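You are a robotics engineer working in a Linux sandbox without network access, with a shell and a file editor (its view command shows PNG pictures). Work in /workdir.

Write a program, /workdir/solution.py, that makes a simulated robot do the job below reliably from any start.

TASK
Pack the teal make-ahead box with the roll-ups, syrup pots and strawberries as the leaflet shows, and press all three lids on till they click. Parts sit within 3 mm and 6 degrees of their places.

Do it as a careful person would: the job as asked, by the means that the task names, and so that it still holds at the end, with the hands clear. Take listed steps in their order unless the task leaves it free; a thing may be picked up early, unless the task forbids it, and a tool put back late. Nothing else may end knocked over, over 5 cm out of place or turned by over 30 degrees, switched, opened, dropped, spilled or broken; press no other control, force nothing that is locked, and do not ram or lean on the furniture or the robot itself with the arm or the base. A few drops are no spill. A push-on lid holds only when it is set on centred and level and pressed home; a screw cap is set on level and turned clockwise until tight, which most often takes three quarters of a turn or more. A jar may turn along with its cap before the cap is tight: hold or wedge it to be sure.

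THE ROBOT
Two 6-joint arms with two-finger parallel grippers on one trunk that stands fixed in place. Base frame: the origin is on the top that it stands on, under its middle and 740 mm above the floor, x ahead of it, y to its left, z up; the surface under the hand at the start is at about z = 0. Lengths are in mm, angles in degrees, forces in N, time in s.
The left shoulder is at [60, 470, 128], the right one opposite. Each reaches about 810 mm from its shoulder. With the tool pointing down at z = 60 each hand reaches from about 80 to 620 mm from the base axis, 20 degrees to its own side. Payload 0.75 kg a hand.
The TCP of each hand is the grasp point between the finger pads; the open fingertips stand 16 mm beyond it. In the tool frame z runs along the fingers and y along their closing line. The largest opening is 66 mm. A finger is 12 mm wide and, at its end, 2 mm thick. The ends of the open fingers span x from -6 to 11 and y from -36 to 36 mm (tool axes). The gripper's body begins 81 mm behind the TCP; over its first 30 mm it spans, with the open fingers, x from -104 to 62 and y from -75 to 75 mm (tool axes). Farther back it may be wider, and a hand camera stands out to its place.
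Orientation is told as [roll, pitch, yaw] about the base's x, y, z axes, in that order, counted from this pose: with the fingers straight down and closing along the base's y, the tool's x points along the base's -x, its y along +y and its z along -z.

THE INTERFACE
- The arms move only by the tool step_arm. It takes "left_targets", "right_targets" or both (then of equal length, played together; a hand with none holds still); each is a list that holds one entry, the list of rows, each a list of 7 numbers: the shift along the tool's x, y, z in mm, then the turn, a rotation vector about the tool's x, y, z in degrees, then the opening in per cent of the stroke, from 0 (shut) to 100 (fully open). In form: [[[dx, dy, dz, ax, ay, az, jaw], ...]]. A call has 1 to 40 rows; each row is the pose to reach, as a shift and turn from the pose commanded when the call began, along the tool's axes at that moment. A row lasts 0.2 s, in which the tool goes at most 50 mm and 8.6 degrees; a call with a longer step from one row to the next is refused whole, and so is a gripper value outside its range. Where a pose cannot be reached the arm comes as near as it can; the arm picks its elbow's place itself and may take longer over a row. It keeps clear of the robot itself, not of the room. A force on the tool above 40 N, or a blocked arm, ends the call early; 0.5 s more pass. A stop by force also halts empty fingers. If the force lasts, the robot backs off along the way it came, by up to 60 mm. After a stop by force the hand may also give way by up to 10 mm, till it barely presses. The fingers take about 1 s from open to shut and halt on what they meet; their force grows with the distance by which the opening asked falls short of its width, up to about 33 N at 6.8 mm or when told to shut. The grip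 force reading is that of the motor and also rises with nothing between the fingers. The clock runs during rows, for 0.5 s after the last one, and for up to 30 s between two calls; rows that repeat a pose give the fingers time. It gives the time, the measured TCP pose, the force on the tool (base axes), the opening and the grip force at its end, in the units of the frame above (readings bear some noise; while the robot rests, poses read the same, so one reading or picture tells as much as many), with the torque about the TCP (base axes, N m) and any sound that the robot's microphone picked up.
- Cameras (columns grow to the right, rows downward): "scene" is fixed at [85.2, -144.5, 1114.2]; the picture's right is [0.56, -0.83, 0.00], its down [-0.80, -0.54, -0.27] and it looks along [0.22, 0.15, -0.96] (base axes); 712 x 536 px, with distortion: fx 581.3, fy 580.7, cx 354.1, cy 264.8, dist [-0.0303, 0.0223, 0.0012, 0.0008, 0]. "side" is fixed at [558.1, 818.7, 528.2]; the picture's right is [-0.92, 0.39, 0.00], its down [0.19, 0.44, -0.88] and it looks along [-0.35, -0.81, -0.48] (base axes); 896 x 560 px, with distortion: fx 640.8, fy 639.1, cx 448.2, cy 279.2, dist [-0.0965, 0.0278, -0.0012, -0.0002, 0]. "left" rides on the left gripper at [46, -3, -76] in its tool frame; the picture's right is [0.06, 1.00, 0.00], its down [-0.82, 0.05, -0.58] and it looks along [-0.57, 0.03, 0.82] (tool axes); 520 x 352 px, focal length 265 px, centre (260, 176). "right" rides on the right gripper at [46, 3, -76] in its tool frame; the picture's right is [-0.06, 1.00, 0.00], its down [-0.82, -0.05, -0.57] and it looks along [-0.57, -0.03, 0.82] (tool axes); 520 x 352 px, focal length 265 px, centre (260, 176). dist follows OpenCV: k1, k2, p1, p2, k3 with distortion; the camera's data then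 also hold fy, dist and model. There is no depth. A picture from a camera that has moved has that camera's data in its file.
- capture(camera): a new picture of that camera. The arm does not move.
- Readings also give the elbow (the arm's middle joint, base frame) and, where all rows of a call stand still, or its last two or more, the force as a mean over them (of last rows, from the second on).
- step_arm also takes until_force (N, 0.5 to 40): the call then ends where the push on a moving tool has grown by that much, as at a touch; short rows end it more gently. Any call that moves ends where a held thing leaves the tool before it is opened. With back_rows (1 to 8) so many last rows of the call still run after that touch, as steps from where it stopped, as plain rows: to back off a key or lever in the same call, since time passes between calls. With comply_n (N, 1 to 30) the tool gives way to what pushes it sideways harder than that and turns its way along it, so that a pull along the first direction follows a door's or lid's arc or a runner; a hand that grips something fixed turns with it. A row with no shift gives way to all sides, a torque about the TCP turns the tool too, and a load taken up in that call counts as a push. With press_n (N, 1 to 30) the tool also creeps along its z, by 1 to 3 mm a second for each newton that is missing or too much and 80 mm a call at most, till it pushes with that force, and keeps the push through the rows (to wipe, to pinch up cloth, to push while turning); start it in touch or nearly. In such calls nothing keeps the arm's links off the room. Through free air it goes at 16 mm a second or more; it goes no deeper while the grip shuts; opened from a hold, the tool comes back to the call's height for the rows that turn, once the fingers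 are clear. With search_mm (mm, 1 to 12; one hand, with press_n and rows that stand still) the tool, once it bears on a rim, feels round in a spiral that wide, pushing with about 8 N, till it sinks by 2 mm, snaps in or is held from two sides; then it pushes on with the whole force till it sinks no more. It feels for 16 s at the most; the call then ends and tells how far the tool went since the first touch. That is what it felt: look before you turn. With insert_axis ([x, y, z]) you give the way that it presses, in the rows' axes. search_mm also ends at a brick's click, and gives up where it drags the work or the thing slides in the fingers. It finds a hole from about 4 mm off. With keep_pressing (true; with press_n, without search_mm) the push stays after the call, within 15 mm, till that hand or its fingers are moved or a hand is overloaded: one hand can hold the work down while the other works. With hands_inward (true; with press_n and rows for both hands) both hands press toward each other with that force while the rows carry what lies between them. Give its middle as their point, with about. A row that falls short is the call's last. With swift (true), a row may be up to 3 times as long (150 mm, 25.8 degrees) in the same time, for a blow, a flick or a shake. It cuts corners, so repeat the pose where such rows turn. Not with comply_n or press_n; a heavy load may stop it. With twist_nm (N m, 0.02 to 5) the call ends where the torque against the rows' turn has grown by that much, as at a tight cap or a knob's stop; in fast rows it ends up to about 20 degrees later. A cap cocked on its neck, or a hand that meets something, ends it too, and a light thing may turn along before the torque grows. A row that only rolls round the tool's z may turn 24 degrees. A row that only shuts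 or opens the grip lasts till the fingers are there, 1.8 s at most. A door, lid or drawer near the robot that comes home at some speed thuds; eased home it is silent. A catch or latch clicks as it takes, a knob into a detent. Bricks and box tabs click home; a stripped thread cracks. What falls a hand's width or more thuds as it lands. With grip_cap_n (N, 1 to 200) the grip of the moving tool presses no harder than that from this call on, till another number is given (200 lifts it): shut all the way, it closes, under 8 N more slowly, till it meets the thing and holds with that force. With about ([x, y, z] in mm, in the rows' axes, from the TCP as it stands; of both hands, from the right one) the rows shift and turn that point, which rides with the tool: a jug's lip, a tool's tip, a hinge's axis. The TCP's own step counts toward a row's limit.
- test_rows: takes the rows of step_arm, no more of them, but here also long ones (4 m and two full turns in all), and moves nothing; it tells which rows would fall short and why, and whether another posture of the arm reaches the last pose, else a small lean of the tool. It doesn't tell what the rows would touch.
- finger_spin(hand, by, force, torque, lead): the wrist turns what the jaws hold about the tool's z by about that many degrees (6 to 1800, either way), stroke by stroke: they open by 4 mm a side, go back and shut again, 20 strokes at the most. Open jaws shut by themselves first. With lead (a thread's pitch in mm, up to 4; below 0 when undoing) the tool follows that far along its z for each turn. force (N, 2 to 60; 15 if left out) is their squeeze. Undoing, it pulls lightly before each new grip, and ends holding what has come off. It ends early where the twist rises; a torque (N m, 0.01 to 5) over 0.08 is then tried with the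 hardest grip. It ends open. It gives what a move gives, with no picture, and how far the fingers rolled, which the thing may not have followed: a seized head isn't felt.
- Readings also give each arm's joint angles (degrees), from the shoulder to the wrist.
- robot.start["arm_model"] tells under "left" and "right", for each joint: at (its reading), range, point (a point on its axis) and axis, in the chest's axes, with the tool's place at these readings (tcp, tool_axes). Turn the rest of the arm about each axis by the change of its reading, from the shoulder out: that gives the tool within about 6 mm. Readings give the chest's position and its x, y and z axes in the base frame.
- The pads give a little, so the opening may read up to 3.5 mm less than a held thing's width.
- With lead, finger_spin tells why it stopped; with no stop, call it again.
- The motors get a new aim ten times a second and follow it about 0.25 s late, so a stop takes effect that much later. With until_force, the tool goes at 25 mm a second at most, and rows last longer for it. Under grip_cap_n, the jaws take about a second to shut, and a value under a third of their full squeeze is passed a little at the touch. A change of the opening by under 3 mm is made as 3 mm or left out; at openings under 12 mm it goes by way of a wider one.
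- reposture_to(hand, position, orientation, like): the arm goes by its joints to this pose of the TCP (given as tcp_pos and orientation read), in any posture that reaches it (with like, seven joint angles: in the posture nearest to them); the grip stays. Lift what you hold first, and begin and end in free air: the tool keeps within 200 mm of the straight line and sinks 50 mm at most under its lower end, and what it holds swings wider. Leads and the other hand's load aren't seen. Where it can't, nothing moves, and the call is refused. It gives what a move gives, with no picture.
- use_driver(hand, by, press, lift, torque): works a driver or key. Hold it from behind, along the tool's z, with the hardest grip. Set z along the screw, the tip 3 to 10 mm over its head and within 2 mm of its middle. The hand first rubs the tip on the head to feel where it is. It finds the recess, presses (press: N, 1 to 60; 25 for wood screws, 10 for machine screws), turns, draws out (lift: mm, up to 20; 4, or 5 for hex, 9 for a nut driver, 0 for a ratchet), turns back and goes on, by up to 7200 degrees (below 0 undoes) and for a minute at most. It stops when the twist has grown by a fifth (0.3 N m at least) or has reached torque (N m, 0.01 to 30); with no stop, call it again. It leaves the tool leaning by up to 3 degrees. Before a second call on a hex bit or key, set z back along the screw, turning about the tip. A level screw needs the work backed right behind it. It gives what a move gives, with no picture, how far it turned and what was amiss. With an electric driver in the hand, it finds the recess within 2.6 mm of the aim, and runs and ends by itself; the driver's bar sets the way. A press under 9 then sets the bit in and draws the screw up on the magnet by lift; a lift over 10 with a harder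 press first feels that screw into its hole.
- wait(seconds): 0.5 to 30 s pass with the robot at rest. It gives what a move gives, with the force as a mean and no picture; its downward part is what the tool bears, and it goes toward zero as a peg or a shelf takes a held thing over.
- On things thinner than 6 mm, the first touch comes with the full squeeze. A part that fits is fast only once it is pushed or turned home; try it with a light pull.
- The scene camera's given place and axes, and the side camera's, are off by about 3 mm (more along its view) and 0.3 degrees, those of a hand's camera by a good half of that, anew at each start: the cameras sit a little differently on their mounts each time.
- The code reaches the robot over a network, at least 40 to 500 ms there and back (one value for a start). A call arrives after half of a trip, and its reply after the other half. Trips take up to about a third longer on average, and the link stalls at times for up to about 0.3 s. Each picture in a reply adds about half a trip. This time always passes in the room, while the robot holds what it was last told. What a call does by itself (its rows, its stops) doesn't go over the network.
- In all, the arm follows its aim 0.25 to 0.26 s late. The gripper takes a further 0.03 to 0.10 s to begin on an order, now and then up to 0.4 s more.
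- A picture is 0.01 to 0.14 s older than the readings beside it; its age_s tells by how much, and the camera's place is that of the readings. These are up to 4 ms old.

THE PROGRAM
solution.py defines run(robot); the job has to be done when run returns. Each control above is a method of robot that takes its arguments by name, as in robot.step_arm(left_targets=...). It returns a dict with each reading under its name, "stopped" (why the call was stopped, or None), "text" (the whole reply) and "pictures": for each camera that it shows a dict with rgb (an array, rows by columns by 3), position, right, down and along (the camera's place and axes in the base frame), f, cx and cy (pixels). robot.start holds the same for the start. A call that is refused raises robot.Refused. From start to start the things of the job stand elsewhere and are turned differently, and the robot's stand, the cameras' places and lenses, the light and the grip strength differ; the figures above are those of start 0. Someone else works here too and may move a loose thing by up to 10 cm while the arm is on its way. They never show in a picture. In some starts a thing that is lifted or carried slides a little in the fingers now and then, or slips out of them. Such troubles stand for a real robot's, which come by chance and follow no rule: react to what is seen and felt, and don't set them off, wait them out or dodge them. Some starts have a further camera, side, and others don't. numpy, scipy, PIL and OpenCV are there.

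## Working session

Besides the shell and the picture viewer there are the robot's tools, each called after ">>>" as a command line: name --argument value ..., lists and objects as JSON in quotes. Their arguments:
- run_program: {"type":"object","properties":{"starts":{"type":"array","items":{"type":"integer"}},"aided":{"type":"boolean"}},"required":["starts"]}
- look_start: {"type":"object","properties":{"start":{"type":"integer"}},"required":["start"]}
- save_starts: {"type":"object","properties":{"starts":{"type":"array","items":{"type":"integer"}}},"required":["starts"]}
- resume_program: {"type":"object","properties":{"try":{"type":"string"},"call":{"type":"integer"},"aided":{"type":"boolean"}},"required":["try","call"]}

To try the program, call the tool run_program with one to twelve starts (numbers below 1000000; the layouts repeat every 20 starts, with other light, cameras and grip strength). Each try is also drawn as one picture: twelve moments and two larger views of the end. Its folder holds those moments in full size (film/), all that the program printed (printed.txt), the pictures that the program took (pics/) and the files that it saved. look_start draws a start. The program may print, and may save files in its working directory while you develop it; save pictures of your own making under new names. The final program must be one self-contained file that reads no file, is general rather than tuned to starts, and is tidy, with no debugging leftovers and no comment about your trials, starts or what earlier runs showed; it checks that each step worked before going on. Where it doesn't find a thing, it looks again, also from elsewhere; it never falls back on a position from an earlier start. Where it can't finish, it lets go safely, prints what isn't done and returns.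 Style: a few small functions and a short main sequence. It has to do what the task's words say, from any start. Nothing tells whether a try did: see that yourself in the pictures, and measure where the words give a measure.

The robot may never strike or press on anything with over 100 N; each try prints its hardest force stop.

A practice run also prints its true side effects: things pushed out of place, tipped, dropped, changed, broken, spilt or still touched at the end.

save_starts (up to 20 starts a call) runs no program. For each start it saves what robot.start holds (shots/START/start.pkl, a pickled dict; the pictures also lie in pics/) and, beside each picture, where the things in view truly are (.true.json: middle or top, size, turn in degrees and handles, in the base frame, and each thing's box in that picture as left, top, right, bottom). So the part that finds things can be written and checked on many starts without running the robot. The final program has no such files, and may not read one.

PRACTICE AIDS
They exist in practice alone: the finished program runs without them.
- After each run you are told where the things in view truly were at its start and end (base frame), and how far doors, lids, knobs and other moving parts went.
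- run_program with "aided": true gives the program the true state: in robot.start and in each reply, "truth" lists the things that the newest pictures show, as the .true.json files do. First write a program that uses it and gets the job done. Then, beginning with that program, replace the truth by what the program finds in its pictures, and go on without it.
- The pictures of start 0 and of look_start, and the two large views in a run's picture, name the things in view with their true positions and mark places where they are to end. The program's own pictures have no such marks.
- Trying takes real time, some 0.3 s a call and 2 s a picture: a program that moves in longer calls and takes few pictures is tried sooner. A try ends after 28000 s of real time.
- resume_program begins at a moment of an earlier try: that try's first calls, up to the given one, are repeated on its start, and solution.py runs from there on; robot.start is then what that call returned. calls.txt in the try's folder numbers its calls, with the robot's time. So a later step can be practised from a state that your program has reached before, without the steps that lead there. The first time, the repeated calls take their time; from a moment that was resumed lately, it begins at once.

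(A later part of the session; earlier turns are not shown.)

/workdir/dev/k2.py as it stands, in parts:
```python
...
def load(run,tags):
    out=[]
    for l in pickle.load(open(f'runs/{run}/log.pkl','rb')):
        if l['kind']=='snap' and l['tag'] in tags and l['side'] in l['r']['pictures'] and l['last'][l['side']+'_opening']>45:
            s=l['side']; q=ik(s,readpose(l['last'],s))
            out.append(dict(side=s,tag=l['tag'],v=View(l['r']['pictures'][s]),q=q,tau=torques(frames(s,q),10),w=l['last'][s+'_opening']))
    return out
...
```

```bash
cd /workdir; python3 - <<'E'
import pickle,numpy as np
st=pickle.load(open('shots/0/start.pkl','rb'))
print([k for k in st]); p=st['pictures']['left']; print({k:v for k,v in p.items() if k!='rgb'})
L=pickle.load(open('runs/010_start13/log.pkl','rb'))
for l in L:
    if l['kind']=='move' and ('heard' in l['r']['text'] or l['r']['stopped']): print(l['r'].keys()); print(l['r']['text']); print('--',l['r']['stopped'])
E
grep -n "WIGGLES\|TOOK\|PLACED" runs/010*/printed.txt | cut -c1-260; sed -n 60,100p runs/010*/printed.txt | cut -c1-200
```

```text
['stopped', 'text', 'clock', 'left_tcp_pos', 'left_orientation', 'left_contact_force', 'left_torque', 'left_opening', 'left_grasp_force', 'left_joint angles', 'left_elbow', 'right_tcp_pos', 'right_orientation', 'right_contact_force', 'right_torque', 'right_opening', 'right_grasp_force', 'right_joint angles', 'right_elbow', 'chest position', 'chest axes', 'pictures', 'arm_model']
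{'position': array([220.4, 230.6, 401.7]), 'right': array([-0.0571,  0.9983,  0.0128]), 'down': array([0.8215, 0.0398, 0.5688]), 'along': array([ 0.5674,  0.043 , -0.8224]), 'f': 264.9, 'cx': 260.0, 'cy': 176.0, 'age_s': 0.077}
dict_keys(['stopped', 'text', 'clock', 'left_tcp_pos', 'left_orientation', 'left_contact_force', 'left_mean force', 'left_torque', 'left_opening', 'left_grasp_force', 'left_joint angles', 'left_elbow', 'right_tcp_pos', 'right_orientation', 'right_contact_force', 'right_mean force', 'right_torque', 'right_opening', 'right_grasp_force', 'right_joint angles', 'right_elbow', "right joints allow a turn about the tool's z of", 'chest position', 'chest axes', 'heard', 'truth'])
clock: 425.2
left_tcp_pos: [270.2, 205.5, 199.9]
left_orientation: [2.0, -34.5, -113.7]
left_contact_force: [0.2, -0.2, 0.3]
left_mean force: [0.25, -0.21, -0.08]
left_torque: [0.0, 0.02, -0.04]
left_opening: 66.1
left_grasp_force: 0.1
left_joint angles: [32.4, -10.6, 0.0, 114.0, 35.6, 72.1, -90.6]
left_elbow: [62.9, 467.9, 434.1]
right_tcp_pos: [240.5, -73.5, 58.0]
right_orientation: [3.4, -4.1, 88.0]
right_contact_force: [-2.9, -5.2, 21.3]
right_mean force: [-2.18, -5.65, 19.73]
right_torque: [-0.35, 0.1, 0.08]
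right_opening: 10.6
right_grasp_force: 2.6
right_joint angles: [63.3, 20.0, 0.0, 96.3, 5.4, 61.6, -27.3]
right_elbow: [131.1, -328.0, 390.0]
right joints allow a turn about the tool's z of: [200.0, -140.0]
chest position: [-0.1, 0.1, 128.1]
chest axes: [[1.0, 0.0, 0.0002], [0.0, 1.0, -0.0001], [-0.0002, 0.0001, 1.0]]
heard: snap
-- None
dict_keys(['stopped', 'text', 'clock', 'left_tcp_pos', 'left_orientation', 'left_contact_force', 'left_torque', 'left_opening', 'left_grasp_force', 'left_joint angles', 'left_elbow', 'right_tcp_pos', 'right_orientation', 'right_contact_force', 'right_torque', 'right_opening', 'right_grasp_force', 'right_joint angles', 'right_elbow', "left joints allow a turn about the tool's z of", 'chest position', 'chest axes', 'stopped in row 11 (left hand)', 'truth'])
clock: 543.5
left_tcp_pos: [208.0, 129.6, 94.7]
left_orientation: [0.4, 2.6, -143.5]
left_contact_force: [-0.9, 2.0, 0.1]
left_torque: [0.01, -0.04, -0.05]
left_opening: 21.1
left_grasp_force: 0.1
left_joint angles: [67.9, 7.6, 0.0, 106.6, -2.9, 66.1, -74.4]
left_elbow: [97.0, 378.2, 417.0]
right_tcp_pos: [279.4, -191.8, 214.8]
right_orientation: [-1.4, -39.9, 109.6]
right_contact_force: [-0.5, -0.3, 0.0]
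right_torque: [-0.02, -0.05, 0.01]
right_opening: 65.5
right_grasp_force: 0.1
right_joint angles: [31.1, -9.6, 0.0, 112.3, 41.1, 71.5, -89.5]
right_elbow: [66.9, -465.8, 433.9]
left joints allow a turn about the tool's z of: [100.0, -250.0]
chest position: [-0.1, 0.1, 128.1]
chest axes: [[1.0, 0.0, 0.0], [0.0, 1.0, 0.0], [0.0, 0.0, 1.0]]
stopped in row 11 (left hand): the held thing left the tool; the commanded pose is now the measured one
-- stopped in row 11 (left hand): the held thing left the tool; the commanded pose is now the measured one
dict_keys(['stopped', 'text', 'clock', 'left_tcp_pos', 'left_orientation', 'left_contact_force', 'left_torque', 'left_opening', 'left_grasp_force', 'left_joint angles', 'left_elbow', 'right_tcp_pos', 'right_orientation', 'right_contact_force', 'right_torque', 'right_opening', 'right_grasp_force', 'right_joint angles', 'right_elbow', "right joints allow a turn about the tool's z of", 'chest position', 'chest axes', 'stops so far', 'stopped in row 4 (right hand)', 'truth'])
clock: 577.7
left_tcp_pos: [274.0, 207.5, 201.7]
left_orientation: [2.3, -34.4, -113.3]
left_contact_force: [-0.2, -1.0, 0.2]
left_torque: [-0.06, -0.04, 0.04]
left_opening: 66.1
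left_grasp_force: 0.0
left_joint angles: [31.8, -10.6, 0.0, 113.6, 35.4, 72.2, -90.5]
left_elbow: [63.1, 468.1, 434.1]
right_tcp_pos: [411.7, -308.7, 62.3]
right_orientation: [-0.8, -5.1, 88.6]
right_contact_force: [-1.2, -0.2, 4.1]
right_torque: [-0.04, 0.12, 0.01]
right_opening: 34.9
right_grasp_force: 0.6
right_joint angles: [22.4, 11.3, 0.0, 108.6, 5.1, 57.5, -68.9]
right_elbow: [168.1, -425.0, 411.0]
right joints allow a turn about the tool's z of: [240.0, -100.0]
chest position: [-0.1, 0.1, 128.1]
chest axes: [[1.0, 0.0, 0.0001], [0.0, 1.0, -0.0001], [-0.0001, 0.0001, 1.0]]
stops so far: 1, the hardest at 51 N
stopped in row 4 (right hand): the force on the tool passed its limit at 51 N (the readings are from after the stop); the commanded pose is now the measured one
-- stopped in row 4 (right hand): the force on the tool passed its limit at 51 N (the readings are from after the stop); the commanded pose is now the measured one
39:  t=44 r (260.4 -98.6 44.8 | 164.4 tilt 0.6) o3.6 F[-0.4, -0.8, 3.0] g29.8 {'grip_cap_n': 200}  TOOK box opening 3.6 off [-0.59  0.   -0.98 -0.   -0.02  0.  ]
60:  t=75 r (282.1 -240.2 47.2 | -90.2 tilt 0.4) o2.9 F[-0.7, -0.8, 5.4] g29.9 {'grip_cap_n': 200}  TOOK long divider opening 2.9 off [-0.51  0.    0.04 -0.   -0.39 -0.  ]
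81:  t=90 r (222.9 -4.5 84.4 | 179.6 tilt 10.1) o2.9 F[0.4, 0.4, 0.4] g29.9    miss [ 0.4 -0.7 -1.3 -0.   0.3 -0.1]   WIGGLES 0
93:PLACED long divider [-1.28  0.05  0.64  0.33  0.79  0.01]
105:  t=109 r (241.2 -225.4 46.3 | -90.1 tilt 0.1) o2.9 F[0.3, 0.5, 6.9] g30.1 {'grip_cap_n': 200}  TOOK short divider opening 2.9 off [ 0.02  0.   -0.52 -0.    0.   -0.  ]
126:  t=123 r (196.2 -54.8 73.8 | -90.2 tilt 0.5) o2.9 F[-0.6, 0.4, 0.7] g30.3    miss [ 0.2 -0.2  0.1 -0.  -0.  -0.1]   WIGGLES 0
138:PLACED short divider [ 1.07  0.39 -1.69 -1.75 -0.25 -0.04]
151:  t=144 l (412.4 375.0 40.6 | 89.7 tilt 0.3) o3.2 F[-0.1, -0.6, 5.5] g30.1 {'grip_cap_n': 200}  TOOK rack opening 3.2 off [ 0.75 -0.   -0.41 -0.    0.09 -0.  ]
182:PLACED rack [ 10.73   1.67  21.07  -0.23 -21.09   0.28]
194:  t=178 l (313.0 220.9 30.3 | 89.6 tilt 14.0) o20.3 F[-1.4, -0.7, 1.8] g1.4 {'grip_cap_n': 4}  TOOK roll-up opening 20.3 off [-0.89  0.   -1.16 -0.    0.01 -0.  ]
225:PLACED roll-up [ 1.39  6.59  8.05  1.25 -0.96 -0.38]
237:  t=210 l (372.9 219.1 30.0 | 90.0 tilt 9.1) o21.1 F[0.6, 0.2, 2.7] g1.5 {'grip_cap_n': 4}  TOOK roll-up opening 21.1 off [ 0.68  0.   -2.25 -0.    0.04  0.  ]
268:PLACED roll-up [ 2.21  3.13  5.36  0.89 -1.25  0.49]
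280:  t=244 l (430.4 219.7 30.7 | 89.9 tilt 14.2) o21.4 F[0.0, -0.5, 1.0] g4.0 {'grip_cap_n': 4}  TOOK roll-up opening 21.4 off [-0.22  0.   -1.46 -0.   -0.09  0.  ]
311:PLACED roll-up [ 2.58 -5.04  8.12 -0.37 -0.91  0.32]
323:  t=279 l (482.8 219.4 32.4 | 89.9 tilt 8.9) o20.9 F[-0.6, -1.1, 3.0] g4.6 {'grip_cap_n': 4}  TOOK roll-up opening 20.9 off [ 0.08  0.   -0.02 -0.    0.16 -0.  ]
354:PLACED roll-up [ 2.53  0.49  4.08  0.47 -0.85 -1.07]
366:  t=318 l (262.6 331.7 42.6 | 149.9 tilt 0.2) o41.2 F[-0.3, -0.1, 5.3] g7.8 {'grip_cap_n': 8}  TOOK syrup pot opening 41.2 off [-0.08  0.   -0.44 -0.    0.06  0.  ]
397:PLACED syrup pot [-0.28  0.45  0.21  0.67 -0.47 -0.05]
409:  t=353 l (262.8 408.1 42.6 | 164.5 tilt 0.3) o41.2 F[0.0, -0.4, 3.5] g6.8 {'grip_cap_n': 8}  TOOK syrup pot opening 41.2 off [-0.37 -0.   -0.04  0.    0.03  0.  ]
440:PLACED syrup pot [-0.72 -0.24  2.45 -0.13 -0.23  0.09]
453:  t=391 r (97.0 -277.1 18.4 | -105.4 tilt 1.6) o47.0 F[-0.6, -0.6, 5.0] g7.9 {'grip_cap_n': 8}  TOOK pot lid opening 47.0 off [-0.31 -0.   -1.55  0.    0.    0.  ]
484:PLACED pot lid [ 1.15  0.09  3.68 -0.9   3.32  0.12]
532:  t=445 r (268.1 -449.5 22.3 | -176.9 tilt 0.4) o50.8 F[1.3, -3.7, 3.2] g6.0 {'grip_cap_n': 8}  TOOK pot lid opening 50.8 off [ 0.45  0.   -0.55 -0.   -0.04 -0.  ]
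563:PLACED pot lid [11.31  5.52 12.6   2.13  0.68 -1.02]
611:  t=500 l (248.5 184.9 26.6 | -1.3 tilt 1.0) o41.0 F[-0.6, 0.5, 2.4] g3.8 {'grip_cap_n': 4}  TOOK strawberry opening 41.0 off [ 0.9   0.   -1.74 -0.    0.42 -0.  ]
642:PLACED strawberry [-1.06  0.36  1.77 -0.01  0.47 -0.07]
654:  t=538 l (249.4 260.0 25.8 | -0.8 tilt 0.5) o41.0 F[-0.9, 0.7, 1.1] g3.5 {'grip_cap_n': 4}  TOOK strawberry opening 41.0 off [ 0.52  0.   -1.43 -0.    0.35 -0.  ]
685:PLACED strawberry [ 2.73 -0.01  4.54 -0.41  0.02 -0.05]
698:  t=579 r (410.5 -312.7 59.1 | -89.9 tilt 1.0) o0.0 F[-2.7, 1.0, 6.1] g24.7 {'grip_cap_n': 200}  ['stops so far: 1, the hardest at 51 N']TOOK box lid opening 0.0 off [ 3.4  -0.   24.9  -0.    0.45  0.  ]
729:PLACED box lid [ 0.25 -1.98 -1.12 -1.24  0.1  -0.41]
  t=75 r (282.1 -240.2 47.2 | -90.2 tilt 0.4) o2.9 F[-0.7, -0.8, 5.4] g29.9 {'grip_cap_n': 200}  TOOK long divider opening 2.9 off [-0.51  0.    0.04 -0.   -0.39 -0.  ]

  t=77 r (283.0 -239.5 72.6 | -90.7 tilt 0.6) o2.9 F[0.5, 1.2, -1.4] g29.9    miss [ 0.9  0.7  0.5 -0.2 -0.1 -0.5]
LOOK 16 right 0.2s: box lid NO ERR(-1.7 -3.8 0.1|-0.3); short divider ERR(-1.9 -3.4 -0.2|-0.0); long divider d[-2.4 -0.5 -6.3 -0.5  4.9 -0.2] ERR(-2.7 -1.8 0.4|0.1)

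  t=82 r (222.6 -5.8 122.6 | 179.4 tilt 5.1) o2.9 F[-1.5, -3.0, -1.0] g30.6    miss [ 0.7 -0.3  1.2 -0.2 -0.2 -0.3]
LOOK 17 left 0.4s: box lid NO ERR(-1.7 -3.9 0.1|-0.3); pot lid ERR(-2.4 -3.9 0.7|0.0); short divider ERR(-1.9 -3.5 -0.1|-0.0); long divider d[-2.5 -0.4 -7.2 -0.3  5.1 -0.3]

LOOK 18 right 0.3s: short divider ERR(-2.0 -3.5 -0.1|-0.0); long divider ERR(0.2 -3.6 -0.0|-0.5)
   in hand [  1.52   0.26   9.68  -0.56 -10.64   0.04]

  t=84 r (224.9 -4.1 113.6 | 179.6 tilt 10.5) o2.9 F[-1.7, -3.3, -1.7] g30.3    miss [ 1.2  1.4 -0.4  0.2 -0.   0. ]
  t=86 r (224.2 -5.2 110.4 | 179.7 tilt 10.5) o2.9 F[0.0, 2.5, 0.1] g30.4    miss [ 0.5  0.3  1.8  0.1 -0.   0.1]
  t=87 r (222.9 -5.4 100.9 | 179.7 tilt 10.4) o2.9 F[1.0, -0.8, 1.2] g29.7    miss [-0.8  0.1 -1.7  0.1 -0.1  0.1]
  t=88 r (222.8 -5.4 96.7 | 179.7 tilt 10.7) o2.9 F[0.0, 0.1, 1.2] g30.2    miss [-0.9  0.  -0.9 -0.1  0.1  0.1]
LOOK 19 left 0.4s: box lid NO ERR(-1.8 -3.9 0.1|-0.3); pot lid ERR(-2.3 -2.8 0.3|0.0); pot lid ERR(-2.6 -4.0 0.7|0.0); short divider ERR(-2.0 -3.5 -0.1|-0.0)

LOOK 20 right 0.2s: short divider ERR(-2.0 -3.5 -0.2|-0.0); box d[-1.2 -0.4  1.   1.  -0.6  0.1]
   TRUE in box long divider (9.0 0.0 44.0 | -90.0 tilt 0.0) t1
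   est in box (10.8 0.4 43.8 | -90.0 tilt 1.0)

  t=90 r (222.9 -4.5 84.4 | 179.6 tilt 10.1) o2.9 F[0.4, 0.4, 0.4] g29.9    miss [ 0.4 -0.7 -1.3 -0.   0.3 -0.1]   WIGGLES 0

  t=93 r (223.5 -4.3 56.3 | 179.6 tilt 9.9) o2.9 F[0.1, -1.9, 4.8] g29.8    miss [ 1.1 -0.6  2.1 -0.1  0.1 -0. ]
LOOK 21 left 0.3s: short divider NO ERR(-2.0 -3.5 -0.2|-0.0); long divider ERR(-1.9 -2.8 -1.1|-0.3)

LOOK 22 right 0.2s: long divider ERR(-1.9 -2.8 -1.1|-0.3)
   TRUE in box long divider (8.0 1.0 5.0 | -90.0 tilt 0.0) t2

  t=95 r (223.6 -4.2 53.5 | 179.6 tilt 9.8) o15.8 F[-0.3, 0.5, 0.8] g0.0   
  t=97 r (234.2 -2.4 115.8 | 179.6 tilt 9.7) o15.8 F[0.1, 0.2, -1.9] g0.1    miss [ 0.4  0.4  3.2  0.2 -0.1 -0.1]
  t=98 r (195.0 -5.2 130.1 | 179.9 tilt 0.5) o66.1 F[1.6, 2.9, -0.8] g0.1    miss [-0.1 -0.   0.2  0.1  0.1  0.2]
LOOK 23 right 0.3s: long divider d[-0.4  0.4  1.3 -0.7 -0.1  0. ] ERR(-1.4 -3.1 -1.5|-0.2)
PLACED long divider [-1.28  0.05  0.64  0.33  0.79  0.01]
   TRUE in box long divider (8.0 1.0 4.0 | -90.0 tilt 0.0) t0
===== short divider cost 0.54 turn 0 gap 50.7

  t=103 r (239.9 -260.0 141.3 | -90.5 tilt 0.4) o66.1 F[0.8, 1.9, -1.2] g0.1    miss [-1.1  0.3 -0.5 -0.3  0.2 -0.4]
LOOK 24 right 0.3s: box lid ERR(-1.7 -4.0 0.0|-0.3); long divider d[ 0.5 -0.3  1.4 -0.3 -0.7 -0. ] ERR(-1.8 -2.9 -0.0|-0.2); pot lid ERR(-2.0 -2.8 0.2|0.0); short divider ERR(-1.9 -3.4 -0.1|-0.0)

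  t=105 r (241.5 -226.0 92.1 | -89.9 tilt 0.2) o66.1 F[-0.4, -0.8, 1.9] g0.1    miss [ 0.4 -0.6  0.3  0.2  0.   0.1]
```

```bash
cd /workdir; sed -n 686,700p runs/010*/printed.txt | cut -c1-330; grep -n "LID\|def lid_solids" -A2 dev/old/src1/c_parts.py; grep -n "def grip" -A5 dev/old/src1/c_parts.py; python3 dev/lv.py 010 150-153 2 1.5
```

```text
   TRUE in box strawberry (-186.0 31.0 4.6 | 29.0 tilt 0.0) t40 (35.0 47.0 3.6 | 91.0 tilt 0.0) t0

  t=570 l (272.5 204.4 202.7 | 70.0 tilt 35.0) o66.1 F[1.3, -0.9, -0.4] g0.1    miss [-0.9  1.2 -1.   0.   0.2 -0.1]===== box lid cost 0.94 turn 0 gap 136.4

  t=572 r (412.1 -349.9 129.0 | -90.4 tilt 0.4) o65.5 F[-2.6, -1.3, -0.1] g0.1    miss [-0.8  1.  -0.2  0.3  0.2 -0.1]
LOOK 148 right 0.3s: box NO; long divider ERR(-2.6 -0.6 -0.5|-0.3); box lid NO ERR(-1.6 -5.9 -0.3|-0.3)

  t=574 r (413.0 -315.8 79.6 | -89.9 tilt 0.5) o65.5 F[0.5, -0.4, 0.4] g0.2    miss [-0.2  0.1  0.4  0.1  0.   0.4]
LOOK 149 right 0.2s: box lid NO ERR(-1.6 -5.9 -0.3|-0.3)

  t=576 r (412.4 -315.4 58.1 | -90.0 tilt 0.8) o43.9 F[-3.5, -1.2, 20.0] g2.3    miss [-0.7  0.5  5.8  0.2 -0.2  0.3]
  t=578 r (412.5 -313.5 59.1 | -89.6 tilt 1.4) o34.9 F[-1.2, -0.2, 4.1] g0.6  stopped in row 4 (right hand): the force on the tool passed its limit at 51 N (the readings are from after the stop); the commanded pose is now the measured one ['stops so far: 1, the hardest at 51 N', 'stopped in row 4 (right hand): the force on the t
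  t=579 r (410.5 -312.7 59.1 | -89.9 tilt 1.0) o0.0 F[-2.7, 1.0, 6.1] g24.7 {'grip_cap_n': 200}  ['stops so far: 1, the hardest at 51 N']TOOK box lid opening 0.0 off [ 3.4  -0.   24.9  -0.    0.45  0.  ]

  t=581 r (411.5 -312.5 84.7 | -90.3 tilt 1.4) o0.0 F[0.8, -0.3, -2.6] g24.4   ['stops so far: 1, the hardest at 51 N'] miss [ 1.   0.2  0.6 -0.1 -0.4 -0.4]
54:def lid_solids():
55-    skirt = [block((-118.5, 118.5), (s * 96.5, s * 93.7), (0, 9)) for s in SIGNS]
56-    skirt += [block((s * 118.5, s * 115.7), (-96.4, 96.4), (0, 9)) for s in SIGNS]
--
120:LID = Kind("box lid", lid_solids(), teal, HALVES, 14, (0, 0, 21), 7)
104:    def grip(self, flip, lean=0):
105-        """The pose of the tool that holds the part, leaning about the part's x."""
106-        leaned = pose(carried(level(yaw=flip), self.hold), (lean, 0, 0)) @ level(yaw=flip + 90 * self.across)
107-        return leaned @ DOWN @ pose((-3, 0, self.past - 16))
108-
109-
```

```bash
cd /workdir; python3 dev/lv.py 010 148-151 2 1.5 raw; sed -n 700,730p runs/010*/printed.txt | cut -c1-230
```

```text
  t=581 r (411.5 -312.5 84.7 | -90.3 tilt 1.4) o0.0 F[0.8, -0.3, -2.6] g24.4   ['stops so far: 1, the hardest at 51 N'] miss [ 1.   0.2  0.6 -0.1 -0.4 -0.4]
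LOOK 150 right 0.1s: box lid NO ERR(-8.2 -6.8 25.3|-0.3)

  t=586 r (199.4 7.8 133.3 | -90.2 tilt 0.5) o0.0 F[-0.5, -3.4, -1.4] g24.2   ['stops so far: 1, the hardest at 51 N'] miss [ 1.8  0.6 -2.2 -0.6 -0.6  0. ]
LOOK 151 left 0.7s: roll-up NO ERR(-5.2 -14.4 -15.6|-4.0); roll-up NO ERR(2.4 -12.7 -12.7|3.2); rack ERR(-1.4 -9.0 0.7|-0.5); syrup pot NO ERR(-96.8 -3.3 -0.8|0.0); long divider ERR(-2.6 -0.6 -0.4|-0.3); pot lid ERR(-3.0 -0.7 -0.3

LOOK 152 right 0.4s: rack ERR(-1.3 -8.9 0.7|-0.5); strawberry NO ERR(-93.1 -3.0 2.4|-1.3); strawberry ERR(-2.6 -2.0 -0.1|-1.1); long divider NO ERR(-2.6 -0.6 -0.5|-0.3); box lid NO ERR(-221.6 312.9 74.1|-0.3)
   in hand [ 3.4   0.   24.9   0.    0.45  0.  ]

  t=589 r (197.4 7.7 123.1 | -90.2 tilt 0.8) o0.0 F[1.4, 4.5, 0.5] g24.8   ['stops so far: 1, the hardest at 51 N'] miss [-0.   0.6 -0.2 -0.  -0.1 -0. ]
  t=590 r (197.4 7.6 123.2 | -90.2 tilt 0.8) o0.0 F[1.3, 4.6, 0.4] g24.8   ['stops so far: 1, the hardest at 51 N'] miss [-0.   0.5 -0.1 -0.  -0.1 -0. ]
  t=592 r (197.5 6.8 115.5 | -90.1 tilt 1.1) o0.0 F[1.0, 2.5, -0.1] g24.6   ['stops so far: 1, the hardest at 51 N'] miss [ 0.1 -0.3 -1.9  0.2  0.3  0.1]
  t=592 r (199.3 6.5 112.6 | -90.6 tilt 1.0) o0.0 F[0.1, 0.1, 0.5] g24.8   ['stops so far: 1, the hardest at 51 N'] miss [ 1.9 -0.6  0.3  0.1 -0.2 -0.4]
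LOOK 153 left 0.6s: roll-up NO ERR(-5.2 -14.4 -15.6|-4.0); roll-up NO ERR(2.4 -12.7 -12.7|3.2); rack ERR(-1.3 -8.9 0.7|-0.5); long divider NO ERR(-2.6 -0.6 -0.5|-0.3); pot lid ERR(-3.0 -0.8 -0.3|0.0); pot lid NO ERR(-85.7 2.5 7.0|

LOOK 154 right 0.4s: rack ERR(-1.3 -8.9 0.7|-0.5); strawberry NO ERR(-93.1 -3.0 2.4|-1.3); strawberry ERR(-2.7 -2.1 -0.2|-1.1); long divider NO ERR(-2.6 -0.6 -0.5|-0.3); box lid NO ERR(-221.4 312.6 53.0|-0.6)
   TRUE in box box lid (315.0 222.0 4.5 | 0.0 tilt 0.0) t0
   est in box (0.5 2.2 59.2 | -0.5 tilt 0.2)

  t=595 r (197.1 6.8 98.9 | -90.3 tilt 0.9) o0.0 F[0.3, 0.5, 3.0] g24.7   ['stops so far: 1, the hardest at 51 N'] miss [-0.3 -0.3  0.7  0.  -0.1 -0.2]
LOOK 155 left 0.6s: roll-up NO ERR(0.1 -14.2 -19.6|-5.4); roll-up NO ERR(-5.2 -14.4 -15.6|-4.0); roll-up NO ERR(-1.5 -14.4 -18.2|2.9); roll-up NO ERR(2.4 -12.7 -12.7|3.2); rack ERR(-1.3 -8.9 0.7|-0.5); long divider NO ERR(-2.6 -0.

LOOK 156 right 0.5s: rack NO ERR(-1.3 -8.9 0.7|-0.5); strawberry NO ERR(-93.1 -3.0 2.4|-1.3); strawberry NO ERR(-2.7 -2.2 -0.2|-1.1); long divider NO ERR(-2.6 -0.7 -0.5|-0.3); box d[-1.9  1.8  0.9  0.5  0.3  0.4]; box lid NO ERR(-
   TRUE in box box lid (315.0 222.0 4.5 | 0.0 tilt 0.0) t0

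  t=598 r (195.3 7.0 98.9 | -90.0 tilt 1.0) o26.1 F[-1.4, -0.8, 4.7] g0.8   ['stops so far: 1, the hardest at 51 N']
  t=601 r (194.1 6.5 159.3 | -90.0 tilt 0.9) o25.9 F[1.0, 1.2, -1.6] g0.0   ['stops so far: 1, the hardest at 51 N'] miss [-1.1  0.5  0.3 -0.1  0.1  0.1]
  t=602 r (198.3 -22.6 160.3 | -89.6 tilt 1.3) o66.1 F[1.2, 4.0, -0.2] g0.0   ['stops so far: 1, the hardest at 51 N'] miss [ 0.8 -1.8  0.4  0.2  0.1 -0.2]
LOOK 157 right 0.6s: roll-up NO ERR(0.1 -14.2 -19.6|-5.4); roll-up NO ERR(-5.2 -14.4 -15.6|-4.0); roll-up NO ERR(-1.5 -14.4 -18.2|2.9); roll-up NO ERR(1.4 -12.6 -12.7|3.2); rack NO ERR(-2.3 -9.9 0.7|-0.5); strawberry NO ERR(-93.1 
PLACED box lid [ 0.25 -1.98 -1.12 -1.24  0.1  -0.41]
   TRUE in box box lid (315.0 222.0 4.5 | 0.0 tilt 0.0) t0
```

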